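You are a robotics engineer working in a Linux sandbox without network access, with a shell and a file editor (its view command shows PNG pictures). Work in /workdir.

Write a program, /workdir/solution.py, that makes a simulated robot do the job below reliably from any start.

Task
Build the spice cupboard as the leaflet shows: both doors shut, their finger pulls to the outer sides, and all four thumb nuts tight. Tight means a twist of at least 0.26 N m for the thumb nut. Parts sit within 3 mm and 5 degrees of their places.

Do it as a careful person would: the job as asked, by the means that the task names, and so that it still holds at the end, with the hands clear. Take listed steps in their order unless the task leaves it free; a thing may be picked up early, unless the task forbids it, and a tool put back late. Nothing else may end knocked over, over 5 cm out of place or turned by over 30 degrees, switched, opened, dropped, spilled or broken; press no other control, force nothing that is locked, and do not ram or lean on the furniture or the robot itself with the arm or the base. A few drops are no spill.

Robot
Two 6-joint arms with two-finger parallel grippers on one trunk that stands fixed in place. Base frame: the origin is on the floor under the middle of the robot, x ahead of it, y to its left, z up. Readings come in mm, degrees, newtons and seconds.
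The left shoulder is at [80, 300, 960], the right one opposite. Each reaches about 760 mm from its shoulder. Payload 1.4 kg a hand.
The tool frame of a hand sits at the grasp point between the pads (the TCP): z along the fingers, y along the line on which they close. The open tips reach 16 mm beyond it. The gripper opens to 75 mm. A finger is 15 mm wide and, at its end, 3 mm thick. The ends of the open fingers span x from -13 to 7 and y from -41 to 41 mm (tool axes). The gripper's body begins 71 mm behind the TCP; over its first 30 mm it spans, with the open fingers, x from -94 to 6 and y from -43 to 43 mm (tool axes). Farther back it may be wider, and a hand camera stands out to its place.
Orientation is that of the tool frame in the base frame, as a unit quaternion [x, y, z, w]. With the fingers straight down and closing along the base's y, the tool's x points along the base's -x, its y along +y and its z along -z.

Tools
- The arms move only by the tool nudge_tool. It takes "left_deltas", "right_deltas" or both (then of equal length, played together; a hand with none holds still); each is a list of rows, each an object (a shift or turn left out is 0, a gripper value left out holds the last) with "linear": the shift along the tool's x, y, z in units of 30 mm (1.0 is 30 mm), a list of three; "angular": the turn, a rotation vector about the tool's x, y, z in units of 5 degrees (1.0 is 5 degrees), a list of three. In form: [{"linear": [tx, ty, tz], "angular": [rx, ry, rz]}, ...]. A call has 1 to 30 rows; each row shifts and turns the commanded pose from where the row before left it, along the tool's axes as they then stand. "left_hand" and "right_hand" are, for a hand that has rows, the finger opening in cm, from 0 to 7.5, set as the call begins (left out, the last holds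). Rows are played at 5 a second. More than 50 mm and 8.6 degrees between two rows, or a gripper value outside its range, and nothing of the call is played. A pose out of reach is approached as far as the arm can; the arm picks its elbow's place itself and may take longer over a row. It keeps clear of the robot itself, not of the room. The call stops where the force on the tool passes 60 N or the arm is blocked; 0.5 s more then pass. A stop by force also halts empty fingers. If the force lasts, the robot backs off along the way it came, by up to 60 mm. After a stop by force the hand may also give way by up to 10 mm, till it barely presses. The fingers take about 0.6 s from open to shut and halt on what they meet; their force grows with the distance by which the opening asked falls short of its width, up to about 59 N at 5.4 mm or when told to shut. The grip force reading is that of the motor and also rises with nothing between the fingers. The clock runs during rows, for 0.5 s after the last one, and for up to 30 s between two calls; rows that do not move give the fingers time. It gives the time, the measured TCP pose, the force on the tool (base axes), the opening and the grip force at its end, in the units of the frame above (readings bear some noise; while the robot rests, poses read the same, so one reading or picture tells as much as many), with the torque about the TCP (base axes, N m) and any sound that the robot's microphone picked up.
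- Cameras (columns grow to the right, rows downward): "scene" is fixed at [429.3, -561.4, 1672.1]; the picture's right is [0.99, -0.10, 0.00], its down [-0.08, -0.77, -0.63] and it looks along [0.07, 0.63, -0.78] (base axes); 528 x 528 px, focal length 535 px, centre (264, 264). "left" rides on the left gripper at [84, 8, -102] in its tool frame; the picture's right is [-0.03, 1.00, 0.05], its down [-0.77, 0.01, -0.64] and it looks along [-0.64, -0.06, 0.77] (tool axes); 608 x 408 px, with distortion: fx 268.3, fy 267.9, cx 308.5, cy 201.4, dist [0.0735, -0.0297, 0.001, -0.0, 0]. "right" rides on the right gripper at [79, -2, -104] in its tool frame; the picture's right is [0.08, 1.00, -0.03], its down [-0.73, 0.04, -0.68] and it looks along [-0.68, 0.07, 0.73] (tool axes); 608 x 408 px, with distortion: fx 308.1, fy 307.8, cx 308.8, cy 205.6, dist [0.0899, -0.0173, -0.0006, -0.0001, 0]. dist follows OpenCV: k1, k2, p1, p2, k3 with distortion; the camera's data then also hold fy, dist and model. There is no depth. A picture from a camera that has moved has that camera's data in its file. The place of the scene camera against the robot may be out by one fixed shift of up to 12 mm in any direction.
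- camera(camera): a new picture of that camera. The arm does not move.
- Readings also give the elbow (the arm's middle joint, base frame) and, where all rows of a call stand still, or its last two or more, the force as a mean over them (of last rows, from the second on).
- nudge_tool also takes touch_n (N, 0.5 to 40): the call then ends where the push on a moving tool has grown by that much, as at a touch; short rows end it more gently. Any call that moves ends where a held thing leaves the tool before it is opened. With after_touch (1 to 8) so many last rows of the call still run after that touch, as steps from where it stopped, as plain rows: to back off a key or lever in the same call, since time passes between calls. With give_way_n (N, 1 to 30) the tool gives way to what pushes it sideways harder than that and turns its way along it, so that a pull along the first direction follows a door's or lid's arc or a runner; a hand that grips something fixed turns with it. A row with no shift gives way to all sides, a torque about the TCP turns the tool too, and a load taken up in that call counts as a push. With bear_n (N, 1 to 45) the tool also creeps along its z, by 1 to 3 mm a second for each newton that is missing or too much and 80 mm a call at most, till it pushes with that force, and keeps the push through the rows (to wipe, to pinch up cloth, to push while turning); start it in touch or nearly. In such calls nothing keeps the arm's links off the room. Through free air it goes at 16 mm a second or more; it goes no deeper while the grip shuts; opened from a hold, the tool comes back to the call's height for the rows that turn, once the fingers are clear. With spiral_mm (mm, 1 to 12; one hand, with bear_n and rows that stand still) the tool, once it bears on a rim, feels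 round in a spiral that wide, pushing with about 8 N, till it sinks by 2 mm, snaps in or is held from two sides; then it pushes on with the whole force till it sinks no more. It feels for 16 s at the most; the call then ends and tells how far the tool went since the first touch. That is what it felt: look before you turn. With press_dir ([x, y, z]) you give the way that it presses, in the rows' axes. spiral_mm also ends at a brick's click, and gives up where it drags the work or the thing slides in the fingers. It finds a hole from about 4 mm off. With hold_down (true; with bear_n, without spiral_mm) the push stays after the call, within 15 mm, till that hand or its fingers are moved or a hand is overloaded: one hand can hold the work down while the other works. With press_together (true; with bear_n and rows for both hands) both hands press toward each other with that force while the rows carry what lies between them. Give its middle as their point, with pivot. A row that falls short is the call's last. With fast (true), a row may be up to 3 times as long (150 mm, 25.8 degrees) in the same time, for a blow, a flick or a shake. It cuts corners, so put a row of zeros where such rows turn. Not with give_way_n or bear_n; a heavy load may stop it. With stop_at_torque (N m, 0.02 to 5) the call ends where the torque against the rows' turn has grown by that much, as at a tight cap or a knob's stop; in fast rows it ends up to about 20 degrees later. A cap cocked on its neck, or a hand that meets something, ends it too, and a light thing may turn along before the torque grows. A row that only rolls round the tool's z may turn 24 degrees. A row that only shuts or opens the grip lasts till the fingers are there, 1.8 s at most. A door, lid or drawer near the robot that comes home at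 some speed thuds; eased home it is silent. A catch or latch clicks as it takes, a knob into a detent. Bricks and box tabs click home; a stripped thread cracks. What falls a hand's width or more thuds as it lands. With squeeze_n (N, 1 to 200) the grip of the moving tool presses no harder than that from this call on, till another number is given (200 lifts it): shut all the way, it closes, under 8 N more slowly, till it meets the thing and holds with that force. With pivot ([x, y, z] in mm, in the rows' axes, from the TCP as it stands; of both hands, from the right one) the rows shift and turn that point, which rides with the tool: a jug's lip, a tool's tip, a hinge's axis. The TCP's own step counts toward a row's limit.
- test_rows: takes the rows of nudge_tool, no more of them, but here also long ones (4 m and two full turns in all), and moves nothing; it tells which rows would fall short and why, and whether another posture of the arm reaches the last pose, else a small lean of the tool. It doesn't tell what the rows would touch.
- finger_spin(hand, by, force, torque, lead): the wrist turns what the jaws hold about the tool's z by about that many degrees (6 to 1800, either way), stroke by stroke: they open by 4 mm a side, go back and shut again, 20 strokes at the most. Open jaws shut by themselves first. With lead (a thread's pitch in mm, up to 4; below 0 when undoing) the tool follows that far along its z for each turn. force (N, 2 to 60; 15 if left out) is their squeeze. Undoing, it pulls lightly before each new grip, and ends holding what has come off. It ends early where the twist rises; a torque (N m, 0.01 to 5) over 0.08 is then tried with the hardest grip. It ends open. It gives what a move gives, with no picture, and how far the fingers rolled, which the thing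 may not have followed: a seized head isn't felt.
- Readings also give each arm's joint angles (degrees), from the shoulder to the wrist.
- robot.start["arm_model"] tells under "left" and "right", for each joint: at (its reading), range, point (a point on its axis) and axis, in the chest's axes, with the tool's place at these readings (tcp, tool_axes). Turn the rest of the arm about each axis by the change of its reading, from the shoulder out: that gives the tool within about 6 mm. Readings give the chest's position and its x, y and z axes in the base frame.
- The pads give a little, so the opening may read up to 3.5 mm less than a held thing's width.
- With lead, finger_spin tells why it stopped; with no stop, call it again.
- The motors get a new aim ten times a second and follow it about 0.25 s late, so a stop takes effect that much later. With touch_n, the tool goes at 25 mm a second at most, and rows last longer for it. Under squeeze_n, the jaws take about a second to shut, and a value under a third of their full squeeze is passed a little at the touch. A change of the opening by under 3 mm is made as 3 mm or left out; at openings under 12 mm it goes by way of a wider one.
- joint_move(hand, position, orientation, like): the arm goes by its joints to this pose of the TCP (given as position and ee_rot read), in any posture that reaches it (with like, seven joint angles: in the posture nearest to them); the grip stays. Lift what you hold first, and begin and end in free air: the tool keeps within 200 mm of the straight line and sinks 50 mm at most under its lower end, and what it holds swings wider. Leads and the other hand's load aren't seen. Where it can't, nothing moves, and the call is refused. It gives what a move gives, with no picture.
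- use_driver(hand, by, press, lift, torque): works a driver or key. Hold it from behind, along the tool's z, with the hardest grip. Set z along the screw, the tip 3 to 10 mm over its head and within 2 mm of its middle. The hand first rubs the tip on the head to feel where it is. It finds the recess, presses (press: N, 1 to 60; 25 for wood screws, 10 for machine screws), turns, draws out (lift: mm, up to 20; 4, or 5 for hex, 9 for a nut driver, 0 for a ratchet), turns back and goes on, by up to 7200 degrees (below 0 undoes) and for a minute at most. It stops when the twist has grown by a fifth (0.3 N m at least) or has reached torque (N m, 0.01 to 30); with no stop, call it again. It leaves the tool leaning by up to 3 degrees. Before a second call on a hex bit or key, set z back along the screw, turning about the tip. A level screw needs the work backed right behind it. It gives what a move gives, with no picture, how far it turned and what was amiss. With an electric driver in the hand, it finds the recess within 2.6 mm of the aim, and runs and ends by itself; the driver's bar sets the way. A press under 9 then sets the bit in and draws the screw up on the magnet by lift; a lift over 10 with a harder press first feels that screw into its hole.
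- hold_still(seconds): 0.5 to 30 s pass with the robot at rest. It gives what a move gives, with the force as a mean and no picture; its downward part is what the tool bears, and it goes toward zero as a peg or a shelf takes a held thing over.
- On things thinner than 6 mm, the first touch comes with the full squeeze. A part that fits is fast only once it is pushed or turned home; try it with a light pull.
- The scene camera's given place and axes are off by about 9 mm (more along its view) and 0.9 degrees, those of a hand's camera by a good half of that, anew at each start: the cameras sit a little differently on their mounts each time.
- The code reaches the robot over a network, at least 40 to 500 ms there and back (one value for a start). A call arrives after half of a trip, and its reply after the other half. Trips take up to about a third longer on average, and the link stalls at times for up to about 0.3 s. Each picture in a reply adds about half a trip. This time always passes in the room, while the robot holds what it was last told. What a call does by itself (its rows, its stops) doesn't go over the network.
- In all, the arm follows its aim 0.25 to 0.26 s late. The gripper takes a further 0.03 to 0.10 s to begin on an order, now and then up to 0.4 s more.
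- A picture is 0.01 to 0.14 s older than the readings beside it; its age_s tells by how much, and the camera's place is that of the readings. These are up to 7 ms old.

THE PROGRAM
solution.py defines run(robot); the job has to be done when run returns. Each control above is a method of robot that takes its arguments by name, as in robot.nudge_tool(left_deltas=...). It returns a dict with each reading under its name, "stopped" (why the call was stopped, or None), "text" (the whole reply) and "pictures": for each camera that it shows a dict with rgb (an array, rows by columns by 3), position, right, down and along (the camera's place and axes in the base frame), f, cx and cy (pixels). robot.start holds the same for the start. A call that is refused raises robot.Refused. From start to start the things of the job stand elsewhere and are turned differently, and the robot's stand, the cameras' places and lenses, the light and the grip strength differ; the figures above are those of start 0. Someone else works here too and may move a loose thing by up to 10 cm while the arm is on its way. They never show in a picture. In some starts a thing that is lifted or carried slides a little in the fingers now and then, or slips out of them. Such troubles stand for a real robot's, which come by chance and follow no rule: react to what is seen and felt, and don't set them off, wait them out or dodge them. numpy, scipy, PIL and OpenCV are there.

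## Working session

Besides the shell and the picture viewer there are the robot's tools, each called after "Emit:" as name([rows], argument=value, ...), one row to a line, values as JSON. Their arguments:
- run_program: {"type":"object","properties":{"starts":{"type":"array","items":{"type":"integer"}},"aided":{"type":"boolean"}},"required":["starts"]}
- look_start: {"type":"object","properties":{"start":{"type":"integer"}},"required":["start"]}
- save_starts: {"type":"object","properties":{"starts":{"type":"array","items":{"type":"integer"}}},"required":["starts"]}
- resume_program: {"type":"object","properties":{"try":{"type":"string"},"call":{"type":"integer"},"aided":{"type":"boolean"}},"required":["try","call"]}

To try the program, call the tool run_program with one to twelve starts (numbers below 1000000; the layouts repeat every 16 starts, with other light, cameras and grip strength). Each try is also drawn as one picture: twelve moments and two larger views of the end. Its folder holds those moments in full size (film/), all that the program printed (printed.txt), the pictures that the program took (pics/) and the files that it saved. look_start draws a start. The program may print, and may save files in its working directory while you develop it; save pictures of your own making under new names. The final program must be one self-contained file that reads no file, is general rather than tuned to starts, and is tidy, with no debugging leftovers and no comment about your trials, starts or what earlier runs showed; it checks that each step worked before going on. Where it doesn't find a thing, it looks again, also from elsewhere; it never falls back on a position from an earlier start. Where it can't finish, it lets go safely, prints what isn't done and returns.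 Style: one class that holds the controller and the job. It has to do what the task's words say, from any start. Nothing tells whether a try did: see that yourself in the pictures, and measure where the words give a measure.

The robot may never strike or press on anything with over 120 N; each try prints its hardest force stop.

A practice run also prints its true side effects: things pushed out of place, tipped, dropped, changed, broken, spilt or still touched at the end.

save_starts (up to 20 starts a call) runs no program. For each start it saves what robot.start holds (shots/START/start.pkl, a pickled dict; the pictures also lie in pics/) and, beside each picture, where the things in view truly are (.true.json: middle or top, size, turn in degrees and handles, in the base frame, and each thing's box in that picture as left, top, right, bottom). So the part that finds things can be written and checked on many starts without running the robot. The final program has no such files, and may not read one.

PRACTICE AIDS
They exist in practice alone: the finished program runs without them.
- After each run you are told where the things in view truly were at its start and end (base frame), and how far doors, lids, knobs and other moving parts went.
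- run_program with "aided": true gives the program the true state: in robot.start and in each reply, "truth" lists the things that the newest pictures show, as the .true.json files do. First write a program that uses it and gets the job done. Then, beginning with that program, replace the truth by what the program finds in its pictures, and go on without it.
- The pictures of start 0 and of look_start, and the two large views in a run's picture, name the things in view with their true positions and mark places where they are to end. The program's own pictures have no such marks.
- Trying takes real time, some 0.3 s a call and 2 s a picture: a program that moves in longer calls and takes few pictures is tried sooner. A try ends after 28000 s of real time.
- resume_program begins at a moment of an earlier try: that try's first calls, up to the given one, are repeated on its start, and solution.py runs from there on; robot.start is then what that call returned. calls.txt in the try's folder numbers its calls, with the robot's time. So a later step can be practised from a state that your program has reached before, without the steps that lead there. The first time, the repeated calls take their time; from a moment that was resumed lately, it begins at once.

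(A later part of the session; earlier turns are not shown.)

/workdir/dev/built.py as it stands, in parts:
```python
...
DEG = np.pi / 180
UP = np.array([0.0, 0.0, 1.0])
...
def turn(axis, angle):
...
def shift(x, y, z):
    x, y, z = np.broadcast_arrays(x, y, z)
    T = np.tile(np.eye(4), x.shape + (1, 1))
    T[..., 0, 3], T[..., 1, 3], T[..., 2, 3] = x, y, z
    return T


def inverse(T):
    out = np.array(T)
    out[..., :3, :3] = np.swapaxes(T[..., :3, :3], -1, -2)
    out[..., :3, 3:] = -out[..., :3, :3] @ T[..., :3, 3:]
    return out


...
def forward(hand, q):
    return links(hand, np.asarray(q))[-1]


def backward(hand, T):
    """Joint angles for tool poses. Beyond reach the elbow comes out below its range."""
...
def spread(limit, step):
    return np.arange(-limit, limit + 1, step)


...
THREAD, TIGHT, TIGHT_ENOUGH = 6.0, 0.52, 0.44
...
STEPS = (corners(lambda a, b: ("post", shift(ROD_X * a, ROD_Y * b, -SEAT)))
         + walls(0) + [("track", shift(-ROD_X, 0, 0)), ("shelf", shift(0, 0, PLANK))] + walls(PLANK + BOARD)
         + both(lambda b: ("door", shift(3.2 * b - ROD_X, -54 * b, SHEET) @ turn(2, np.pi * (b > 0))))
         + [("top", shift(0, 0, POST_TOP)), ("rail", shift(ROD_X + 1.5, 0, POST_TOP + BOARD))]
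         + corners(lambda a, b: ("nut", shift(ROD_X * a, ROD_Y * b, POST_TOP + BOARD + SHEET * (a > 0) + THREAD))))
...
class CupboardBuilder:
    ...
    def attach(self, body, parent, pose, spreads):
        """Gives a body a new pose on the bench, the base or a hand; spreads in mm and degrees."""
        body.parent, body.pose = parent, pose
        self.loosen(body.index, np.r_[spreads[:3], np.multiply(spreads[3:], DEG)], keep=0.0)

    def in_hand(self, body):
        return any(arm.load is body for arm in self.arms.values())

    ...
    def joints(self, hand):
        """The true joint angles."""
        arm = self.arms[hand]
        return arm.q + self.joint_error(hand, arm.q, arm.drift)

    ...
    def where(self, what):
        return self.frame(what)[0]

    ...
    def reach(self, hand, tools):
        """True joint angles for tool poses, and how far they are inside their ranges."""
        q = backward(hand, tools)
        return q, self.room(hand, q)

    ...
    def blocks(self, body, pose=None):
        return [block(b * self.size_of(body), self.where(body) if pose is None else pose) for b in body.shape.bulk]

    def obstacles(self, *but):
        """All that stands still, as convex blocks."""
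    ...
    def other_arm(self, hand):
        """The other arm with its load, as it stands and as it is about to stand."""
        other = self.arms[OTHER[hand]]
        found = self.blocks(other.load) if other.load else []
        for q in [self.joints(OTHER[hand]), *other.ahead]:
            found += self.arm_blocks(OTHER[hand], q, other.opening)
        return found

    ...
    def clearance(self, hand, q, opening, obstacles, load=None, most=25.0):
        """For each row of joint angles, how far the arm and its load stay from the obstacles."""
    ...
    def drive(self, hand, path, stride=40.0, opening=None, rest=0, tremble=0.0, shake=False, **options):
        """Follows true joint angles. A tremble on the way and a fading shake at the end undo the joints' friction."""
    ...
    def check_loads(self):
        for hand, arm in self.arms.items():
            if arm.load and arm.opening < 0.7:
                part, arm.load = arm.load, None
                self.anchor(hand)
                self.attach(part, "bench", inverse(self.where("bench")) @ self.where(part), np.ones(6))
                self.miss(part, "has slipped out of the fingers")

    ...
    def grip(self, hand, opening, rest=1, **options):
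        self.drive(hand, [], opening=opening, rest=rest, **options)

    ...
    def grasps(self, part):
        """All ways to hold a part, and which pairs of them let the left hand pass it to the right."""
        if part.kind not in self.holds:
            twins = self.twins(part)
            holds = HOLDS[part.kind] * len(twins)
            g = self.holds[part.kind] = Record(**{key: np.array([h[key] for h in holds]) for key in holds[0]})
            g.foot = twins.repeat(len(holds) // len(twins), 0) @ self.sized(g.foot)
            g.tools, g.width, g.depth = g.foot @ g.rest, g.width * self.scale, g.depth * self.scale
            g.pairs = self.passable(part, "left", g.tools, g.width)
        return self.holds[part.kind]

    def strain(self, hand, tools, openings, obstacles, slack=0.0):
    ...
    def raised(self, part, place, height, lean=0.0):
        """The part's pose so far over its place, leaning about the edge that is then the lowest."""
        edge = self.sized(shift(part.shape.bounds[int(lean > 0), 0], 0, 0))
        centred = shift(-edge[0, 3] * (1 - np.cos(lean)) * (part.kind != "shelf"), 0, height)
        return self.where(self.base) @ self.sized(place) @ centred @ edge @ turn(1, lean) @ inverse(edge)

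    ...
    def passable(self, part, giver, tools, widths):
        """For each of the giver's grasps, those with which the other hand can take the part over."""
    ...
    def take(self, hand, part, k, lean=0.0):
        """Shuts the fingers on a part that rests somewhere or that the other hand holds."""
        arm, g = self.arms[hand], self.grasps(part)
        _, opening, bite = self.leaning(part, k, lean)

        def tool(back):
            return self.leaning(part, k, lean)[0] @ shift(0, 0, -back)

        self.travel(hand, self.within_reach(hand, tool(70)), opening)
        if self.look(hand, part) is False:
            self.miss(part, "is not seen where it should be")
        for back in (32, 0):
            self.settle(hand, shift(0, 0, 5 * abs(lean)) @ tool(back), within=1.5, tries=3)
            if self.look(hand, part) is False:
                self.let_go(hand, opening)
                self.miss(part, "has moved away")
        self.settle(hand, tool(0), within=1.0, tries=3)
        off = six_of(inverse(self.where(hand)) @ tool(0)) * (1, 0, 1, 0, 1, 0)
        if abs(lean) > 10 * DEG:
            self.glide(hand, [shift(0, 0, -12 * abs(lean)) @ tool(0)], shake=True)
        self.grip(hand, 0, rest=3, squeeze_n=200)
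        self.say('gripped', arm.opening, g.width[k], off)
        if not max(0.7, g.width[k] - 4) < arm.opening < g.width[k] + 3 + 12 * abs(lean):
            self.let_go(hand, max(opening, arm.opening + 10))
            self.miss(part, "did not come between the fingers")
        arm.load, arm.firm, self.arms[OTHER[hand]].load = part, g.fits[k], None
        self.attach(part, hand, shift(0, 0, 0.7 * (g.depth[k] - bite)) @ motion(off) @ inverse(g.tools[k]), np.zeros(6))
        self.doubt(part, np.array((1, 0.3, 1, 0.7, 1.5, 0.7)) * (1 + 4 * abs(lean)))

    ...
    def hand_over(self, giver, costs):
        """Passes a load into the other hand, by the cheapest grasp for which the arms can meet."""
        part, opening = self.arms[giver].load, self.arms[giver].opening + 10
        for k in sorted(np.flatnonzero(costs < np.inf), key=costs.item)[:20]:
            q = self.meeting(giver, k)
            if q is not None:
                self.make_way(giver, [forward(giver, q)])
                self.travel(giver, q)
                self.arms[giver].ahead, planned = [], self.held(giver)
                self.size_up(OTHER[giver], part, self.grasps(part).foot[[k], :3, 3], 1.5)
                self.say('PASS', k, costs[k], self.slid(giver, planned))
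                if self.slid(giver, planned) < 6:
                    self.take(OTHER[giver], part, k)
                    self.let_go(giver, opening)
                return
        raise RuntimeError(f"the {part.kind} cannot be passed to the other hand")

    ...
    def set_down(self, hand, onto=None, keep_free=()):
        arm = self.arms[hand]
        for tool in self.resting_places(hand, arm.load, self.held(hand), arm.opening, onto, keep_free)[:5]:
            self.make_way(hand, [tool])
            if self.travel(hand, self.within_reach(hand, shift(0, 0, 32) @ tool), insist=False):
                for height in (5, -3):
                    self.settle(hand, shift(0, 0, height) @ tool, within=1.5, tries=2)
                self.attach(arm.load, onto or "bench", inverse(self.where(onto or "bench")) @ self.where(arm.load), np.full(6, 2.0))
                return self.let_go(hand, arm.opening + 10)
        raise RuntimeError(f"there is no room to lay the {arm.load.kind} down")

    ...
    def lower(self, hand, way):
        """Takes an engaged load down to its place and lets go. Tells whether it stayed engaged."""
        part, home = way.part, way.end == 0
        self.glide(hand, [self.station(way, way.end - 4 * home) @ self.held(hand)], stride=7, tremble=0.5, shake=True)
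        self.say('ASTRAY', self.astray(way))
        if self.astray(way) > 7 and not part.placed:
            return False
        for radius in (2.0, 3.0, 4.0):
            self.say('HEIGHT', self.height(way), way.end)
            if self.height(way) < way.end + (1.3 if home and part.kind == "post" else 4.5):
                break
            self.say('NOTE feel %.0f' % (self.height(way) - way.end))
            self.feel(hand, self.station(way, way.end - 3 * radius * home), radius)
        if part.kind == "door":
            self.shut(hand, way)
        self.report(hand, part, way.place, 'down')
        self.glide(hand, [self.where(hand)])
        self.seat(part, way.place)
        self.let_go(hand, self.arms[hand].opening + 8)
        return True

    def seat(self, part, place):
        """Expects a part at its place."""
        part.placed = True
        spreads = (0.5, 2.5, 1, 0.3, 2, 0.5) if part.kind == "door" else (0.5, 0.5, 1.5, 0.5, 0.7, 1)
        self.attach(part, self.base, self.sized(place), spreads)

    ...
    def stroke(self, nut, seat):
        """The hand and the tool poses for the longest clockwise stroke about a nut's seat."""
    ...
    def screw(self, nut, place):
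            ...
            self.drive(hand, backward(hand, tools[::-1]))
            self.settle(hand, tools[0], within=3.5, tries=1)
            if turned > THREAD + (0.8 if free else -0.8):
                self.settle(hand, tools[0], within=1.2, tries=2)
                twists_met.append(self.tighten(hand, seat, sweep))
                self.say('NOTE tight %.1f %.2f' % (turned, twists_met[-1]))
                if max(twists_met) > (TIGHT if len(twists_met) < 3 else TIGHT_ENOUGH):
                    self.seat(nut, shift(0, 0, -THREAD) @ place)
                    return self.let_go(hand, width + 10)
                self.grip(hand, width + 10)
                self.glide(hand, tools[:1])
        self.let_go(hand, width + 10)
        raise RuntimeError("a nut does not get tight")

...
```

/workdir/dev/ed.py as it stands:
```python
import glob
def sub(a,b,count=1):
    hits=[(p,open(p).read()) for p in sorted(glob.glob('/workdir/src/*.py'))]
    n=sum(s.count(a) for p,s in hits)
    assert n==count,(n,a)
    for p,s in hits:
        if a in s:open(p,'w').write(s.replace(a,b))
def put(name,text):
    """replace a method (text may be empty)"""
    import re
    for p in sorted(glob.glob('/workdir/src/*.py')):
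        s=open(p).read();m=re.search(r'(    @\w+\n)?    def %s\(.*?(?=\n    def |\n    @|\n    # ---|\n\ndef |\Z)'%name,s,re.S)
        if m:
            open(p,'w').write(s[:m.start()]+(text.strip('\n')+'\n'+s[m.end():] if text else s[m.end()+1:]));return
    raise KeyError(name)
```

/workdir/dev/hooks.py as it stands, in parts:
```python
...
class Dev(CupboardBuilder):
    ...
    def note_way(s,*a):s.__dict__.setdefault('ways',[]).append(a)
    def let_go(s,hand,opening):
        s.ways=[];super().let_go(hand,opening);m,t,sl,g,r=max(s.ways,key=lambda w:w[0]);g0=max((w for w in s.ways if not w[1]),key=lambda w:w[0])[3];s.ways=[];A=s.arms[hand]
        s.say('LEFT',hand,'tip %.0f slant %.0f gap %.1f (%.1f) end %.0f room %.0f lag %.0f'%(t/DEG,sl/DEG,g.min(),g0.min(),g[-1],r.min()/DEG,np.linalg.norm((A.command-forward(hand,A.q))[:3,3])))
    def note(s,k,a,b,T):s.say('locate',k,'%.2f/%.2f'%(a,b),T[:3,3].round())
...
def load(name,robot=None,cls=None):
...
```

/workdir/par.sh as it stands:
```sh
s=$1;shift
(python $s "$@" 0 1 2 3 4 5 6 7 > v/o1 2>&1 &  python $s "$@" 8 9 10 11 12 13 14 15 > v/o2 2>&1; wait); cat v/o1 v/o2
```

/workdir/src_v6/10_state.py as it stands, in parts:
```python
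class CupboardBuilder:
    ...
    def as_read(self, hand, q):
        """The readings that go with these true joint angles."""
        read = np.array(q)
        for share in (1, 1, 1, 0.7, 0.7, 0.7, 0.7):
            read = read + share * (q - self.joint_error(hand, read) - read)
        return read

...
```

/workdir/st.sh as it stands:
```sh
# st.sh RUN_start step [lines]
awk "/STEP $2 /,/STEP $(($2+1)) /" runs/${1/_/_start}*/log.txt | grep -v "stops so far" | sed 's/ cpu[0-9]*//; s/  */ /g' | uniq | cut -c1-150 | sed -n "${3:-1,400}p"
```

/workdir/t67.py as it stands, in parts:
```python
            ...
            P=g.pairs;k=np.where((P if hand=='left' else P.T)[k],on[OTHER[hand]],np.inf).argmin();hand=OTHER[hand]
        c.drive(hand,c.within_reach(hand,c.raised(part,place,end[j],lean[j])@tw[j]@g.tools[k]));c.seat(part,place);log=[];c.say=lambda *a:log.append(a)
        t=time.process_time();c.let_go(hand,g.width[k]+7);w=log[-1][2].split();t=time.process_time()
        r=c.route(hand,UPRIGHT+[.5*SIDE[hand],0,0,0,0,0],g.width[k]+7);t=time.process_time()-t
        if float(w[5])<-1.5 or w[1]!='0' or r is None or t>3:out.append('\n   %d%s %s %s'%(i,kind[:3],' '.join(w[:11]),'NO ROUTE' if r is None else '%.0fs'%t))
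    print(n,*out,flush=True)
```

```bash
cd /workdir && cat > e1.py <<'E'
import sys;sys.path.insert(0,'dev')
from ed import *
put('let_go','''
    def let_go(self, hand, part, opening):
        """Opens the fingers and draws them off a part by the clearest straight way. Wide open, they may tip first."""
        self.arms[hand].load = None
        self.grip(hand, opening, rest=2)
        T, steps, around, ways = self.where(hand), np.linspace(6, 60, 10), self.obstacles(part) + self.other_arm(hand), []
        for tip, slant in itertools.product(spread(18 * (opening > 60), 6) * DEG, spread(80, 10) * DEG):
            finger = shift(0, np.sign(tip) * opening / 2, 5)
            tipped = T @ finger @ turn(0, np.linspace(0, -tip, 5)[1:]) @ inverse(finger)
            q, room = self.reach(hand, np.r_[tipped, tipped[-1] @ shift(steps * np.sin(slant), 0, -steps * np.cos(slant))])
            gap, own = (self.clearance(hand, q, opening, blocks) for blocks in (around, self.blocks(part)))
            merit = np.cumsum((gap - 2).clip(None, 0) + own.clip(None, 0) * (opening < 60) + room.clip(None, 0) / DEG)
            merit += 0.3 * np.minimum(gap, own) + 6 * own.clip(2, 8) + 0.2 * np.arange(len(q))
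            ways.append((merit.max() - abs(slant) - 15 * abs(tip), q[0 if tip else 3:merit.argmax() + 1]))
            self.note_way(ways[-1][0], tip, slant, gap[:merit.argmax() + 1], room[:merit.argmax() + 1])
        self.drive(hand, max(ways, key=lambda way: way[0])[1])
        self.arms[hand].ahead = []
''')
sub('self.let_go(hand, opening)','self.let_go(hand, part, opening)')
sub('self.let_go(hand, max(','self.let_go(hand, part, max(')
sub('self.let_go(giver, opening)','self.let_go(giver, part, opening)')
sub('self.let_go(hand, arm.opening + 10)','self.let_go(hand, arm.load, arm.opening + 10)')
sub('self.let_go(hand, width + 10)','self.let_go(hand, nut, width + 10)',2)
sub('''        self.seat(part, way.place)
        self.let_go(hand, self.arms[hand].opening + 8)
''','''        self.leave_on(part, self.base)
        part.placed = True
        self.let_go(hand, part, self.arms[hand].opening + 8)
        self.seat(part, way.place)
''')
sub('''self.attach(arm.load, onto or "bench", inverse(self.where(onto or "bench")) @ self.where(arm.load), np.full(6, 2.0))''','''self.leave_on(arm.load, onto or "bench")''')
sub('''self.attach(part, "bench", inverse(self.where("bench")) @ self.where(part), np.ones(6))''','''self.leave_on(part, "bench")''')
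sub('''    def in_hand(self, body):''','''    def leave_on(self, body, parent):
        self.attach(body, parent, inverse(self.where(parent)) @ self.where(body), np.full(6, 2.0))

    def in_hand(self, body):''')
sub('''        part.placed = True
        self.let_go(''','''        self.let_go(''')
E
python e1.py; sed -i 's/def let_go(s,hand,opening)/def let_go(s,hand,part,opening)/; s/super().let_go(hand,opening)/super().let_go(hand,part,opening)/; s/end %.0f room/end %.0f\/%d room/; s/g\[-1\],r.min/g[-1],6*len(g)-24,r.min/' dev/hooks.py; sed -i 's/c.seat(part,place);log=\[\]/c.attach(part,c.base,inverse(c.where(c.base))@c.raised(part,place,end[j],lean[j]),[1]*6);log=[]/; s/c.let_go(hand,g.width\[k\]+7);/c.let_go(hand,part,g.width[k]+7);c.seat(part,place);/; s/or r is None or t>3/or r is None or t>3 or w[8][-2:]!="60"/; s/<-1.5/<0/' t67.py; sh par.sh t67.py
```

```text
0 
   4lon tip -12 slant 30 gap 4.4 (1.9) end 25/60 room 17 0s 
   5sho tip -18 slant -20 gap 6.7 (1.4) end 22/60 room 15 0s 
   7tra tip 0 slant -20 gap 3.6 (3.6) end 13/48 room 51 0s 
   9lon tip -12 slant 30 gap 4.6 (-5.6) end 18/60 room 17 0s
1 
   4lon tip 6 slant 10 gap 4.3 (2.5) end 16/60 room 9 0s 
   5sho tip -12 slant -10 gap 8.2 (7.1) end 25/54 room -0 0s
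2 
   4lon tip -12 slant 30 gap 3.6 (2.0) end 25/60 room 18 0s 
   5sho tip -12 slant -40 gap 2.0 (0.7) end 20/60 room 17 0s 
   9lon tip 12 slant 30 gap 5.5 (-5.4) end 18/60 room 15 0s 
   15rai tip 0 slant 0 gap 6.0 (6.0) end 25/48 room 0 0s
3 
   4lon tip -6 slant 0 gap -0.1 (1.6) end 17/60 room 15 0s 
   5sho tip -12 slant -10 gap 7.9 (0.4) end 17/42 room 7 0s 
   6sho tip -6 slant 0 gap 3.5 (1.6) end 16/60 room 9 0s 
   9lon tip 0 slant 10 gap -0.6 (-0.6) end 25/54 room 1 0s
4 
   4lon tip 12 slant 30 gap 4.2 (2.1) end 25/60 room 20 0s 
   9lon tip 12 slant 30 gap 3.6 (-5.4) end 18/60 room 20 0s 
   12doo tip 0 slant 0 gap -0.6 (-0.6) end 25/60 room 9 0s
5 
   1pos tip 0 slant 0 gap 10.8 (10.8) end 20/54 room 19 0s 
   5sho tip -6 slant 0 gap 12.0 (12.7) end 25/60 room 7 0s 
   6sho tip -6 slant 0 gap 6.3 (4.4) end 18/60 room 23 0s
6 
   4lon tip -12 slant 20 gap 3.8 (5.8) end 25/60 room 19 0s 
   5sho tip -18 slant -20 gap 6.6 (0.9) end 23/60 room 15 0s 
   9lon tip -18 slant 20 gap 0.6 (-5.2) end 23/60 room 17 0s
7 
   4lon tip -12 slant 30 gap 2.0 (4.3) end 25/60 room 11 0s 
   5sho tip -6 slant 0 gap 4.4 (3.2) end 21/60 room -0 0s 
   9lon tip -12 slant 30 gap 7.4 (-5.7) end 19/60 room 16 0s
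8 
   4lon tip -12 slant 40 gap 8.0 (5.5) end 25/60 room 7 0s
9 
   5sho tip -6 slant 0 gap 6.6 (6.4) end 25/60 room 7 0s
10 
   4lon tip -12 slant 20 gap 4.6 (2.5) end 25/60 room 8 0s 
   7tra tip 0 slant -60 gap 0.2 (0.2) end 13/48 room 33 0s 
   12doo tip 0 slant -40 gap 13.5 (13.5) end 24/54 room 5 0s
11 
   1pos tip 0 slant 0 gap 11.2 (11.2) end 18/54 room 10 0s 
   4lon tip -12 slant 20 gap 6.3 (2.9) end 25/60 room 20 0s 
   9lon tip 0 slant 0 gap 5.7 (5.7) end 6/-18 room 14 0s
12 
   5sho tip -6 slant -10 gap 6.5 (10.6) end 23/42 room 15 0s 
   6sho tip -6 slant 0 gap 4.7 (2.9) end 17/60 room 19 0s
13 
   5sho tip -6 slant 0 gap 6.7 (7.1) end 22/60 room 7 0s 
   6sho tip -6 slant 10 gap 4.3 (2.4) end 14/60 room 7 0s
14 
   3pos tip 0 slant 0 gap 10.6 (10.6) end 13/48 room 23 0s 
   15rai tip 0 slant -80 gap 6.3 (6.3) end 25/42 room 0 0s
15 
   5sho tip -6 slant 30 gap 5.6 (6.0) end 11/42 room -0 0s 
   6sho tip 0 slant 30 gap -1.8 (-1.8) end 2/36 room -0 1s 
   7tra tip 0 slant -30 gap -0.7 (-0.7) end -1/24 room 53 0s
```

```bash
cd /workdir && grep -n "def let_go" -A18 src/50_job.py | cut -c1-170 && sed "s/        t=time.process_time();c.let_go/        if (n,i) in((11,9),(15,7),(15,6)):\n            T=c.where(hand);print(i,hand,(inverse(c.where(c.base))@T)[:3].round(2).tolist(),'miss',np.linalg.norm((T-c.raised(part,place,end[j],lean[j])@tw[j]@g.tools[k])[:3,3]),cost[j],end[j])\n            q,room=c.reach(hand,shift(0,0,np.arange(0,70,6))@T);print(room\/DEG,c.clearance(hand,q,g.width[k]+7,c.obstacles(part)),c.clearance(hand,q,g.width[k]+7,c.blocks(part)),sep='\\\\n')\n        t=time.process_time();c.let_go/" t67.py > t68.py; (python t68.py 11 > v/o1 2>&1 & python t68.py 15 > v/o2 2>&1; wait); cat v/o1 v/o2
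```

```text
51:    def let_go(self, hand, part, opening):
52-        """Opens the fingers and draws them off a part by the clearest straight way. Wide open, they may tip first."""
53-        self.arms[hand].load = None
54-        self.grip(hand, opening, rest=2)
55-        T, steps, around, ways = self.where(hand), np.linspace(6, 60, 10), self.obstacles(part) + self.other_arm(hand), []
56-        for tip, slant in itertools.product(spread(18 * (opening > 60), 6) * DEG, spread(80, 10) * DEG):
57-            finger = shift(0, np.sign(tip) * opening / 2, 5)
58-            tipped = T @ finger @ turn(0, np.linspace(0, -tip, 5)[1:]) @ inverse(finger)
59-            q, room = self.reach(hand, np.r_[tipped, tipped[-1] @ shift(steps * np.sin(slant), 0, -steps * np.cos(slant))])
60-            gap, own = (self.clearance(hand, q, opening, blocks) for blocks in (around, self.blocks(part)))
61-            merit = np.cumsum((gap - 2).clip(None, 0) + own.clip(None, 0) * (opening < 60) + room.clip(None, 0) / DEG)
62-            merit += 0.3 * np.minimum(gap, own) + 6 * own.clip(2, 8) + 0.2 * np.arange(len(q))
63-            ways.append((merit.max() - abs(slant) - 15 * abs(tip), q[0 if tip else 3:merit.argmax() + 1]))
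64-            self.note_way(ways[-1][0], tip, slant, gap[:merit.argmax() + 1], room[:merit.argmax() + 1])
65-        self.drive(hand, max(ways, key=lambda way: way[0])[1])
66-        self.arms[hand].ahead = []
67-
68-    def lift(self, hand, rise):
69-        self.glide(hand, [shift(0, 0, rise) @ self.where(hand)], stride=8)
9 left [[-0.0, -1.0, -0.0, 52.7], [-0.77, 0.0, -0.64, -27.35], [0.64, 0.0, -0.77, 133.88]] miss 1.0394329530855728 0.14323800908284906 0.0
[14.28 14.28 14.28 14.29 14.29 14.29 14.29 14.29 14.3  14.3  13.88 12.4 ]
[ 5.69  5.68  7.74 13.3  15.21 15.2  15.19 15.18 15.17 20.65 25.   25.  ]
[-14.05 -14.04 -14.03  -8.35  -2.35   2.99   8.99  14.25  20.25  25.    25.    25.  ]
11 
   1pos tip 0 slant 0 gap 11.2 (11.2) end 18/54 room 10 0s 
   4lon tip -12 slant 20 gap 6.3 (2.9) end 25/60 room 20 0s 
   9lon tip 0 slant 0 gap 5.7 (5.7) end 6/-18 room 14 0s
6 right [[-0.87, -0.0, 0.5, -16.35], [0.5, 0.0, 0.87, 112.34], [-0.0, 1.0, -0.0, 69.27]] miss 0.9388019947519041 2.557634024067934 36.51491355518358
[ 7.77  8.16  8.59  9.03  9.5  10.   10.52 11.06 11.63 12.22 12.83 13.46]
[2.71 3.57 3.7  3.74 3.78 3.82 3.87 3.92 3.97 4.03 4.1  4.17]
[ 2.25 -3.65 -4.74 -4.74 -4.73 -4.73 -4.73 -4.72 -4.72 -4.72 -4.71 -4.71]
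7 left [[-0.0, 1.0, 0.0, -52.23], [0.87, 0.0, -0.5, -58.55], [-0.5, 0.0, -0.87, 20.25]] miss 0.9615467848368774 0.8470471063829239 0.0
[52.89 52.89 52.89 52.89 52.89 52.89 52.89 52.88 52.88 52.56 51.48 50.39]
[-0.66 -0.65 -0.65 -0.64 -0.64 -0.64 -0.63 -0.63 -0.63 -0.62 -0.62 -0.62]
[ 1.6   1.61  1.6   7.24 13.24 19.24 25.   25.   25.   25.   25.   25.  ]
15 
   5sho tip -6 slant 30 gap 5.6 (6.0) end 11/42 room -0 0s 
   6sho tip 0 slant 30 gap -1.8 (-1.8) end 2/36 room -0 2s 
   7tra tip 0 slant -30 gap -0.7 (-0.7) end -1/24 room 53 0s
```

```bash
cd /workdir && cat > e1.py <<'E'
import sys;sys.path.insert(0,'dev')
from ed import *
put('let_go','''
    def let_go(self, hand, part, opening):
        """Opens the fingers and draws them off a part by the clearest straight way. Wide open, they may tip first."""
        self.arms[hand].load = None
        self.grip(hand, opening, rest=2)
        T, steps, around, ways = self.where(hand), np.linspace(6, 60, 10), self.obstacles(part) + self.other_arm(hand), []
        wanted = self.clearance(hand, self.joints(hand)[None], opening, around, most=2.0) - 0.5
        for tip, slant in itertools.product(spread(18 * (opening > 60), 6) * DEG, spread(80, 10) * DEG):
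            finger = shift(0, np.sign(tip) * opening / 2, 5)
            tipped = T @ finger @ turn(0, np.linspace(0, -tip, 5)[1:]) @ inverse(finger)
            q, room = self.reach(hand, np.r_[tipped, tipped[-1] @ shift(steps * np.sin(slant), 0, -steps * np.cos(slant))])
            gap, own = (self.clearance(hand, q, opening, blocks) for blocks in (around, self.blocks(part)))
            merit = np.cumsum((gap - wanted).clip(None, 0) + own.clip(None, 0) * (opening < 60) + room.clip(None, 0) / DEG)
            merit += 0.2 * np.minimum(gap, own) + 10 * own.clip(2, 8) + 0.2 * np.arange(len(q))
            last = 6 + merit[6:].argmax()
            ways.append((merit[last] - abs(slant) - 6 * np.sqrt(abs(tip)), q[0 if tip else 4:last + 1]))
            self.note_way(ways[-1][0], tip, slant, gap[:last + 1], room[:last + 1])
        self.drive(hand, max(ways, key=lambda way: way[0])[1])
        self.arms[hand].ahead = []
''')
sub('''            g.pairs = self.passable(part, "left", g.tools, g.width)
''','''            g.pairs = self.passable(part, "left", g.tools, g.width)
            g.pairs &= g.pairs.any(0)[:, None]
''')
E
python e1.py; sed -i 's/ or w\[8\]\[-2:\]!="60"/ or int(w[8].split("\/")[1])<40/' t67.py; sh par.sh t67.py
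```

```text
0 
   4lon tip -12 slant 30 gap 4.4 (1.9) end 25/60 room 17 0s 
   5sho tip -18 slant -20 gap 6.7 (1.4) end 22/60 room 15 0s 
   9lon tip -12 slant 30 gap 4.6 (-5.6) end 18/60 room 17 0s
1 
   4lon tip 6 slant 10 gap 4.3 (2.5) end 16/60 room 9 0s 
   5sho tip -12 slant -10 gap 8.2 (7.1) end 25/54 room -0 0s
2 
   4lon tip -12 slant 30 gap 3.6 (2.0) end 25/60 room 18 0s 
   5sho tip -12 slant -50 gap 0.1 (0.6) end 23/60 room 18 0s 
   9lon tip 12 slant 30 gap 5.5 (-5.4) end 18/60 room 15 0s
3 
   5sho tip -18 slant 0 gap 9.6 (0.3) end 16/60 room 8 0s 
   6sho tip -6 slant 0 gap 3.5 (1.6) end 16/60 room 9 0s 
   9lon tip 0 slant 20 gap -0.6 (-0.6) end 25/54 room 0 0s
4 
   4lon tip 12 slant 30 gap 4.2 (2.1) end 25/60 room 20 0s 
   9lon tip 12 slant 30 gap 3.6 (-5.4) end 18/60 room 20 0s 
   12doo tip 0 slant 0 gap -0.6 (-0.6) end 25/60 room 9 0s
5 
   5sho tip -6 slant -10 gap 11.8 (12.1) end 25/60 room 7 0s 
   6sho tip -6 slant 0 gap 6.3 (4.4) end 18/60 room 23 0s
6 
   4lon tip -12 slant 20 gap 3.8 (5.8) end 25/60 room 19 0s 
   9lon tip -18 slant 20 gap 0.6 (-5.8) end 23/60 room 17 0s
7 
   4lon tip -12 slant 30 gap 2.0 (4.3) end 25/60 room 11 0s 
   5sho tip -6 slant 0 gap 4.4 (3.2) end 21/60 room -0 0s 
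   9lon tip -12 slant 30 gap 7.4 (-5.7) end 19/60 room 16 0s
8 
   4lon tip -12 slant 40 gap 8.0 (5.5) end 25/60 room 7 0s
9 
   5sho tip -6 slant 0 gap 6.6 (6.4) end 25/60 room 7 0s
10 
   4lon tip -12 slant 20 gap 4.6 (2.5) end 25/60 room 8 0s
11 
   4lon tip -12 slant 20 gap 6.3 (2.9) end 25/60 room 20 0s 
   9lon tip -12 slant 0 gap -2.8 (-5.4) end 16/60 room 14 0s
12 
   6sho tip -6 slant 0 gap 4.7 (2.9) end 17/60 room 19 0s
13 
   6sho tip -6 slant 10 gap 4.3 (2.4) end 14/60 room 7 0s
14
15 
   5sho tip 0 slant 20 gap 6.6 (6.6) end 7/24 room -0 0s 
   6sho tip 0 slant 30 gap -1.8 (-1.8) end 2/36 room -0 1s 
   7tra tip 0 slant -30 gap -0.7 (-0.7) end -1/60 room 52 0s
```

```bash
cd /workdir && sh st.sh 022_119 16 | grep -v "WIDER\|watch" | sed -n 18,100p | cut -c1-150
```

```text
[800 2081s] REPORT hover nut [-0.52 0.37 12.52 0.3 0.53 0.1 ] F [0.2, 0.4, -0.4] open 24.6
[802 2086s] look right nut 1.00/202 0.86/1713 0.96/67
[802 2086s] REPORT ENTRY 0 2.4 nut [ 1.44 -4.1 6.03 -0.46 -1.12 -0.61] F [-0.1, 0.0, 0.6] open 24.6
[804 2092s] settle [ 0.9 -4.4 0.5] -> 0.99
[805 2092s] look left 0.71/2132
[806 2092s] look right nut 1.00/202 0.93/1723 0.82/65
[809 2103s] settle [-0.4 -0.6 1. ] [-0.1 -0.4 -1.5] [-0.5 -0.9 0. ] -> 0.87
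[809 2103s] REPORT hover nut [-0.65 0.93 11.68 0.15 0.03 0.01] F [1.8, 0.4, -0.3] open 24.6
[811 2108s] look right nut 1.00/202 0.87/1680 0.97/68
[811 2108s] REPORT ENTRY 1 7.8 nut [-0.83 -0.17 0.67 0.05 -0.3 -0.18] F [1.7, -0.2, 0.7] open 24.6
[812 2112s] ASTRAY 0.6905955287880146
[812 2112s] HEIGHT 0.40329916495755247 0.0
[812 2112s] REPORT down nut [-0.69 -0.54 0.4 -0.07 -0.38 -0.14] F [0.3, 0.6, -0.2] open 24.6
[816 2117s] look left nut 0.92/222 0.76/3755 0.82/128
[817 2117s] look right nut 0.98/202 0.92/1675 0.94/129
[817 2117s] REPORT SEAT True 0.24 nut [-0.24 0.58 0.79 0. -0.06 0.04] F [8.5, -1.1, 0.6] open 32.4
[817 2117s] MISFIT nut 0.3935052143653021
[817 2117s] CHECKPOINT nut on
[817 2117s] SCREW left 67.5 50.0
[820 2126s] look left nut 1.00/224 0.97/1657 0.76/151
[821 2130s] settle [-9.2 3.3 15.2] -> 1.30
[822 2130s] look left nut 1.00/224 0.91/1899 0.76/155
[824 2138s] settle [-9.8 -1.3 6.9] [-1. -1.4 0.5] -> 1.44
[827 2149s] settle [-15. -0.6 12.1] [ 0.4 1.1 -3.4] [-0.7 -1.3 1.5] -> 1.60
[829 2154s] STROKE 24.6 [0.06, 0.11, 0.1] [-9.3, 0.6, -0.8] [ 0.47 0.2 0.65 -0.54 0.57 -0.49]
[832 2161s] settle [-3.7 1.7 1.5] -> 2.94
[834 2166s] STROKE 24.6 [0.02, 0.18, 0.11] [7.1, 0.0, 1.4] [ 4.6 -0.02 0.51 -0.33 0.88 -0.84]
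[837 2173s] settle [-14.9 7.2 -5.3] -> 17.18
[839 2178s] STROKE 23.8 [0.08, -0.09, 0.08] [-13.6, 4.2, -1.0] [ 4.97 4.85 -2.19 -1.11 -0.45 -2.16]
[842 2186s] settle [14.9 -3.2 7.9] -> 16.21
[845 2193s] TROUBLE a nut does not get tight
[845 2193s] SCREW left 67.5 50.0
[847 2195s] look left nut 1.00/223 0.96/1749 0.89/148
[850 2206s] settle [-10.4 -0.9 11.9] [ 0.6 -0.2 4.7] [-0.7 -0.1 -2.5] -> 0.71
[851 2206s] look left nut 1.00/223 0.96/1864 0.76/156
[854 2217s] settle [-9.7 -1.5 9.4] [-0.4 0.6 -2.2] [-0. -0.8 2.4] -> 0.72
[856 2224s] settle [-14.8 -1.4 11.6] [-0.3 0.5 2.3] -> 0.64
[858 2228s] STROKE 25.0 [-0.09, 0.08, 0.02] [-4.7, 0.3, 0.0] [ 2.69 -0.53 1.69 -0.59 0.27 -0.44]
[861 2236s] settle [-14. 6.4 -4.7] -> 15.43
 ! 863 stopped in row 10 (left hand): the held thing left the tool; the commanded pose is now the measured one ['stopped in row 10 (left hand): the he
[863 2242s] STROKE 0.0 [-0.02, 0.04, 0.02] [-0.4, 0.4, -0.3] [ 3.07 13.52 -1.48 -8.38 -1.41 -5.42]
[866 2251s] settle [ 1.2 33.3 1.4] -> 32.28
[869 2258s] TROUBLE a nut does not get tight
[869 2258s] SCREW left 67.5 50.0
[871 2260s] look left nut 0.96/223 0.84/2155 0.53/142
[873 2267s] settle [-12.3 -2.9 -2.9] [ 1.5 -2. 8.3] -> 0.97
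[874 2267s] look left nut 1.00/223 0.91/1905 0.43/155X
[875 2272s] settle [-10.4 -1.1 8. ] -> 1.06
[877 2279s] settle [-13.9 -2.5 13.4] [-0.7 1.4 -0.2] -> 0.86
[879 2283s] STROKE 25.4 [-0.07, 0.11, 0.1] [5.9, -2.2, -0.1] [ 1.38 0.62 0.3 -0.99 0.24 -0.41]
[882 2291s] settle [-14.2 4.5 -3.5] -> 2.23
[884 2296s] STROKE 25.0 [-0.12, 0.03, 0.05] [0.8, 0.7, 0.3] [ 0.62 -1.14 0.69 -0.91 -0.39 -0.56]
[887 2303s] settle [-2.4 3.4 -3.8] -> 1.74
[889 2308s] STROKE 24.6 [0.05, -0.04, 0.08] [-7.8, 0.6, -1.2] [ 4.42 -0.41 2.98 -0.57 0.34 -0.74]
[892 2315s] settle [-13.3 7.1 -4.5] -> 0.78
[894 2320s] STROKE 25.0 [-0.03, 0.1, 0.07] [-6.7, 1.6, 1.2] [ 2.49 1.13 1.28 -0.71 -0.25 -0.34]
[897 2328s] settle [-14.6 6.6 -5.3] -> 16.24
 ! 899 stopped in row 10 (left hand): the held thing left the tool; the commanded pose is now the measured one ['stopped in row 10 (left hand): the he
[899 2333s] STROKE 0.0 [0.01, 0.09, 0.04] [-0.3, 0.0, 0.2] [14.87 6.34 -9.71 -7.64 1.19 -8.72]
[902 2342s] settle [ 5.7 34. 0.2] -> 33.35
[905 2348s] TROUBLE a nut does not get tight
[905 2348s] SCREW left 67.5 50.0
[907 2350s] look left nut 1.00/223 0.71/2464 0.41/140X
[909 2358s] settle [-14.3 2.3 -8.2] [ 1.6 -1. 10.5] -> 0.86
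[910 2358s] look left nut 1.00/223 0.93/1874 0.33/155X
[913 2369s] settle [-9.6 -0.7 7.2] [ 0.8 -0.9 3. ] [-1.2 1. -1.2] -> 0.55
[916 2379s] settle [-14.6 -1.8 11.4] [-0.9 0.8 -1.6] [-0.1 -0.7 1.3] -> 1.02
[918 2384s] STROKE 25.0 [-0.07, 0.08, 0.11] [-6.5, 1.3, 0.2] [ 3.97 -1. 2.3 -0.51 0.73 -0.57]
[921 2392s] settle [-13.8 6.7 -3.6] -> 15.38
[923 2396s] STROKE 24.6 [0.03, -0.03, 0.02] [-9.8, 3.9, 1.6] [ 4.1 2.92 -0.96 -0.91 -0.4 -2.38]
[926 2404s] settle [13.7 -2.6 5.7] -> 13.43
[928 2409s] STROKE 24.6 [0.01, 0.17, 0.1] [13.1, -3.0, 1.0] [-8.19 1.16 7.45 -0.45 -1.54 1.22]
[931 2416s] settle [0.9 0.9 6.3] -> 1.74
[933 2420s] STROKE 25.0 [-0.06, 0.09, 0.14] [-2.7, 0.0, 0.3] [ 3.17 -0.91 2.07 -0.2 0.63 -0.8 ]
[935 2425s] settle -> 3.31
[937 2430s] STROKE 25.4 [-0.11, 0.09, 0.1] [-7.4, 1.2, -2.1] [ 4.54 -1.22 2.17 -0.22 0.72 -0.87]
[939 2434s] settle -> 2.27
[941 2438s] STROKE 25.0 [0.05, 0.16, 0.11] [8.4, -0.4, 3.3] [ 0.66 -0.67 -0.65 -0.44 0.29 -0.26]
[944 2446s] settle [-14.4 5.1 -4.6] -> 14.94
[946 2450s] STROKE 24.6 [0.06, -0.01, 0.08] [-8.5, 3.0, 0.7] [-0.35 0.03 -0.84 -0.29 -1.01 -1.32]
[949 2458s] settle [13.8 -0. 7.3] -> 13.75
[952 2465s] TROUBLE a nut does not get tight
[952 2465s] SCREW left 67.5 50.0
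```

```bash
cd /workdir && cat > t69.py <<'E'
import sys;sys.path.insert(0,'dev')
from hooks import *
run,n,i=sys.argv[1].replace('_','_start'),int(sys.argv[2]),int(sys.argv[3])
c=load(f'runs/{run}/c{n:04d}.pkl');nut=c.steps[i].part;place=STEPS[i][1]
seat=c.raised(nut,place,-THREAD*c.scale)[:3,3];hand,tools=c.stroke(nut,seat+1.5*UP)
q=backward(hand,tools);print(hand,seat)
for a,T in zip(q,tools):
    r=c.as_read(hand,a);print(a/DEG,r/DEG,(forward(hand,r)-T)[:3,3],c.clearance(hand,a[None],35,c.obstacles(nut)))
E
python t69.py 022_119 817 16; grep -h "SCREW\|nut on" runs/022_start114/log.txt | sed -n 3,5p; sh st.sh 022_114 17 | grep -v "WIDER\|watch\|look" | sed -n 50,100p | cut -c1-120; sed -n 100,156p src/10_state.py
```

```text
left [640.49  93.96 900.96]
[-24.8   49.26  58.72  26.81  24.16  22.11] [-23.73  51.44  54.23  30.78  22.29  24.04] [ 4.12  3.58 -2.66] [1.65]
[-23.46  46.81  63.58  22.06  17.75  15.58] [-22.4   48.83  59.46  25.85  15.87  17.54] [ 3.82  3.32 -2.72] [2.55]
[-22.    45.26  66.64  19.01  11.06   9.44] [-20.96  47.22  62.68  22.73   9.17  11.42] [ 3.48  3.12 -2.68] [2.56]
[-20.48  44.48  68.19  17.46   4.2    3.53] [-19.46  46.44  64.26  21.18   2.26   5.51] [ 3.06  2.87 -2.55] [2.57]
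[-18.93  44.41  68.33  17.31  -2.73  -2.3 ] [-17.94  46.41  64.33  21.09  -4.72  -0.32] [ 2.58  2.63 -2.32] [2.58]
[-17.4   45.04  67.09  18.56  -9.62  -8.18] [-16.43  47.14  62.9   22.46 -11.62  -6.21] [ 2.11  2.56 -1.98] [2.58]
[-15.93  46.42  64.36  21.28 -16.36 -14.26] [-14.99  48.69  59.85  25.39 -18.35 -12.31] [ 1.68  2.6  -1.55] [2.59]
[-14.56  48.66  59.92  25.65 -22.84 -20.69] [-13.65  51.22  54.81  30.11 -24.81 -18.77] [ 1.29  2.68 -1.  ] [2.58]
[-13.32  52.02  53.21  32.03 -28.94 -27.65] [-12.44  55.19  46.87  37.19 -30.9  -25.76] [ 1.07  2.76 -0.31] [2.57]
[-12.25  57.24  42.77  41.28 -34.54 -35.29] [-11.44  61.12  34.57  47.44 -36.41 -33.39] [-0.12  2.78  2.08] [2.57]
[876 2126s cpu205] CHECKPOINT nut on
[876 2126s cpu205] SCREW right 90.0 50.0
[992 2432s cpu207] SCREW right 90.0 50.0
[959 2347s] settle [-3.5 1.8 1.9] -> 1.79
[961 2352s] STROKE 23.8 [-0.07, 0.02, 0.15] [-5.7, -6.1, 0.2] [ 2.04 -0.89 3.66 -0.46 0.43 -0.53]
[964 2360s] settle [-4.4 2.4 7.5] -> 3.03
[966 2365s] STROKE 23.8 [0.0, 0.01, 0.09] [-9.9, -6.7, -0.6] [ 0.4 -1.22 1.17 -0.33 0.23 -0.19]
[969 2373s] settle [-2. 3.5 10.1] -> 3.35
[971 2378s] STROKE 23.8 [-0.11, 0.17, 0.13] [5.7, 3.8, 0.5] [ 0.7 0.32 0.59 -0.75 0.09 -0.23]
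[974 2386s] settle [-2.9 3.5 5.6] -> 3.24
[976 2391s] STROKE 23.8 [-0.1, -0.03, 0.09] [-5.2, -4.8, -0.7] [ 1.57 -0.18 2.42 -0.52 0.71 -0.21]
[979 2398s] settle [-2.7 2.8 7.2] -> 2.01
[981 2403s] STROKE 23.9 [0.0, 0.08, 0.13] [-7.0, -6.4, -0.1] [ 1.9 -0.45 1.31 -0.6 0.68 -0.38]
[984 2411s] settle [-2.5 3. 8.9] -> 3.87
[986 2416s] STROKE 23.9 [-0.06, 0.16, 0.01] [9.2, 6.5, 1.6] [-1.71 -0.72 0.82 -0.36 0.49 0.21]
[989 2424s] settle [-0.3 2.6 12.3] -> 5.23
[992 2432s] TROUBLE a nut does not get tight
[992 2432s] SCREW right 90.0 50.0
[996 2441s] settle [ 0.2 -13.4 15.7] [-3.5 1.4 -4.6] -> 1.35
[1000 2451s] settle [-1.2 -9.2 7.5] [ 2.1 -0.3 2.5] [-2.7 0.3 1. ] -> 1.57
[1003 2462s] settle [ -4.1 -13.7 9.7] [-2.3 0.2 -3.1] [ 2.5 -0.2 0.2] -> 1.40
[1005 2466s] STROKE 23.9 [-0.02, 0.01, 0.29] [-7.6, -6.8, 0.3] [-2.07 0.18 0.24 -0.9 0.23 -0.54]
[1008 2474s] settle [1.4 1.9 8.7] -> 1.13
 ! 1010 stopped in row 13 (right hand): the held thing left the tool; the commanded pose is now the measured one ['stopp
[1010 2480s] STROKE 0.0 [-0.03, 0.02, -0.04] [1.3, 1.3, 1.1] [-9.71 2.07 -1.94 -2.89 -1.25 -0.82]
[1013 2488s] settle [-2. 3.4 7.5] -> 3.74
[1015 2493s] STROKE 23.9 [-0.01, 0.16, 0.21] [6.4, 4.2, 0.0] [ 3.79 0.04 -1.94 -1.02 1.14 -1.14]
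[1018 2500s] settle [-1. 3.9 11.1] -> 2.76
[1020 2505s] STROKE 23.9 [-0.02, -0.02, 0.2] [-6.8, -6.7, 0.3] [-1.1 -1.03 0.26 -0.52 0.38 -0.44]
[1023 2513s] settle [-3.7 5.5 10.9] -> 1.48
[1025 2518s] STROKE 23.9 [-0.01, 0.0, 0.12] [-7.5, -6.7, 0.4] [ 2.68 -0.54 -1.93 -0.54 0.97 -1.13]
[1028 2526s] settle [-0.4 3.6 13.6] -> 4.07
 ! 1030 stopped in row 13 (right hand): the held thing left the tool; the commanded pose is now the measured one ['stopp
[1030 2532s] STROKE 0.0 [0.03, -0.04, 0.02] [-0.2, 0.0, 0.0] [-10.92 0.71 -0.35 -1.38 -1.62 0.69]
[1033 2540s] settle [-1. 2.1 6.2] -> 2.57
[1035 2545s] STROKE 24.1 [-0.01, 0.01, 0.18] [-6.2, -5.8, 0.4] [ 3.34 -0.38 1.31 -0.5 1.34 -1.21]
[1038 2553s] settle [-3.9 4.6 9.9] -> 2.51
[1040 2558s] STROKE 24.1 [0.05, 0.01, 0.19] [-4.6, -5.0, -0.3] [ 0.58 -0.06 0.95 -0.94 0.37 -0.78]
[1043 2566s] settle [2.3 2.6 9.5] -> 1.99
[1045 2571s] STROKE 24.1 [0.02, -0.03, 0.17] [-8.1, -6.0, 0.0] [ 0.31 0.13 -0.16 -0.71 0.34 -0.7 ]
[1048 2579s] settle [-2.8 4.6 9.8] -> 1.78
[1050 2584s] STROKE 24.1 [0.03, -0.11, 0.07] [-8.4, -7.2, 0.4] [ 0.5 -0.46 2.61 -0.6 -0.04 -0.59]
[1053 2591s] settle [-3.1 4.3 7.4] -> 2.14
[1055 2596s] STROKE 24.1 [0.0, -0.04, 0.21] [-3.7, -4.1, 0.6] [-0.08 -0.07 1.34 -0.37 0.07 -0.55]
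[1058 2604s] settle [-0.1 3.2 9.8] -> 2.15
[1060 2609s] STROKE 24.1 [-0.03, 0.02, 0.12] [-0.1, -2.7, -0.8] [ 2.58 -0.42 1.7 -0.88 0.77 -1.01]
[1063 2617s] settle [-1.1 2.2 5. ] -> 1.19
[1065 2622s] STROKE 24.5 [0.1, -0.03, 0.38] [-8.4, -6.6, 0.6] [ 3.27 0.13 1.8 -1.25 0.5 -1.14]
[1068 2630s] settle [-3.2 3.3 7.9] -> 1.18
 ! 1070 stopped in row 13 (right hand): the held thing left the tool; the commanded pose is now the measured one ['stopp
[1070 2636s] STROKE 0.0 [0.06, -0.06, -0.03] [-6.4, -6.1, -2.7] [-12.66 -1.83 4.51 -0.04 -1.79 1.59]
[1073 2643s] settle [-2.3 3.7 6.4] -> 3.87
[1075 2648s] STROKE 24.3 [-0.08, 0.04, 0.13] [-7.5, -5.5, -0.2] [-0.31 -0.33 1.39 -0.76 0.37 -0.8 ]
[1078 2656s] settle [0.1 2.3 9.2] -> 3.90
        """Takes in a reply's readings."""
        self.reply = reply
        for hand, arm in self.arms.items():
            j, side = reply[hand + "_joint angles"], SIDE[hand]
            q = np.array([-side * j[0], j[1], j[3], j[4], side * (j[5] - 90), side * j[6]]) * DEG
            tool = shift(*reply[hand + "_position"])
            tool[:3, :3] = Rotation.from_quat(reply[hand + "_ee_rot"]).as_matrix()
            q = self.sharpened(hand, q, tool, 0.7)
            if arm.q is not None and (hand == shaken or np.abs(q - arm.q).max() > 0.12 * DEG):
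                moved = np.abs(q - arm.q) / DEG + 2 * (hand == shaken)
                arm.drift = np.clip(arm.drift + (q - arm.q) / (0.4 * DEG), -1, 1) * (hand != shaken)
                keep = np.exp(-moved / 10 - moved.max() / 40)
                stretch = max(1, 10 - (q[2] + min(0, self.joint_error(hand, q)[2])) / (4 * DEG))
                self.loosen(arm.wobble, WOBBLE * stretch * np.sqrt(1 - keep ** 2), keep)
            self.set_posture(hand, q, reply[hand + "_opening"], arm.drift)

    def set_posture(self, hand, q, opening, drift):
        arm = self.arms[hand]
        arm.q, arm.opening, arm.drift = q, opening, drift
        for finger, side in zip(arm.fingers, SIDE.values()):
            finger.pose = shift(0, side * opening / 2, 0)

    def postures(self):
        return {hand: (arm.q, arm.opening, arm.drift) for hand, arm in self.arms.items()}

    def error_terms(self, hand, q, drift=0.0):
        """How each of an arm's unknowns moves its joints from their readings."""
        frames = shift(*-shoulder(hand)) @ links(hand, q)
        J = joint_twists(frames)
        weight = frames[-1] @ [-CRANK, 0, -105, 1]
        lever = J[..., 4, :] * weight[..., :1] - J[..., 3, :] * weight[..., 1:2] - J[..., 2, :]
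        weighted = np.swapaxes(J, -1, -2) * np.repeat([1e-6, 0.1], 3)
        trim = np.linalg.solve(weighted @ J + 1e-6 * np.eye(6), weighted)
        needed = np.abs(trim @ self.x[self.arms[hand].errors[24:]]).max(-1)
        factors = (1.0, 1.0, lever / [1, 500, 400, 150, 100, 50], np.clip(lever / 5 - drift, -1, 1))
        return np.concatenate([np.broadcast_to(f, q.shape)[..., None] * np.eye(6) for f in factors]
                              + [trim / np.maximum(1, needed / TRIM_LIMIT)[..., None, None]], -1)

    def joint_error(self, hand, q, drift=0.0):
        return self.error_terms(hand, q, drift) @ self.x[self.arms[hand].errors]

    def as_read(self, hand, q):
        """The readings that go with these true joint angles."""
        read = np.array(q)
        for share in (1, 1, 1, 0.7, 0.7, 0.7, 0.7):
            read = read + share * (q - self.joint_error(hand, read) - read)
        return read

    def joints(self, hand):
        """The true joint angles."""
        arm = self.arms[hand]
        return arm.q + self.joint_error(hand, arm.q, arm.drift)

    def trust(self, hand, tool):
        """An arm reads about true with its fingers down, straight ahead of its shoulder."""
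        T, J = self.hand_frame(hand, backward(hand, tool))
        gain, self.P = self.narrowed(twists(shift(*-T[:3, 3]))[:3] @ J, np.full(3, 1.8 ** -2))
```

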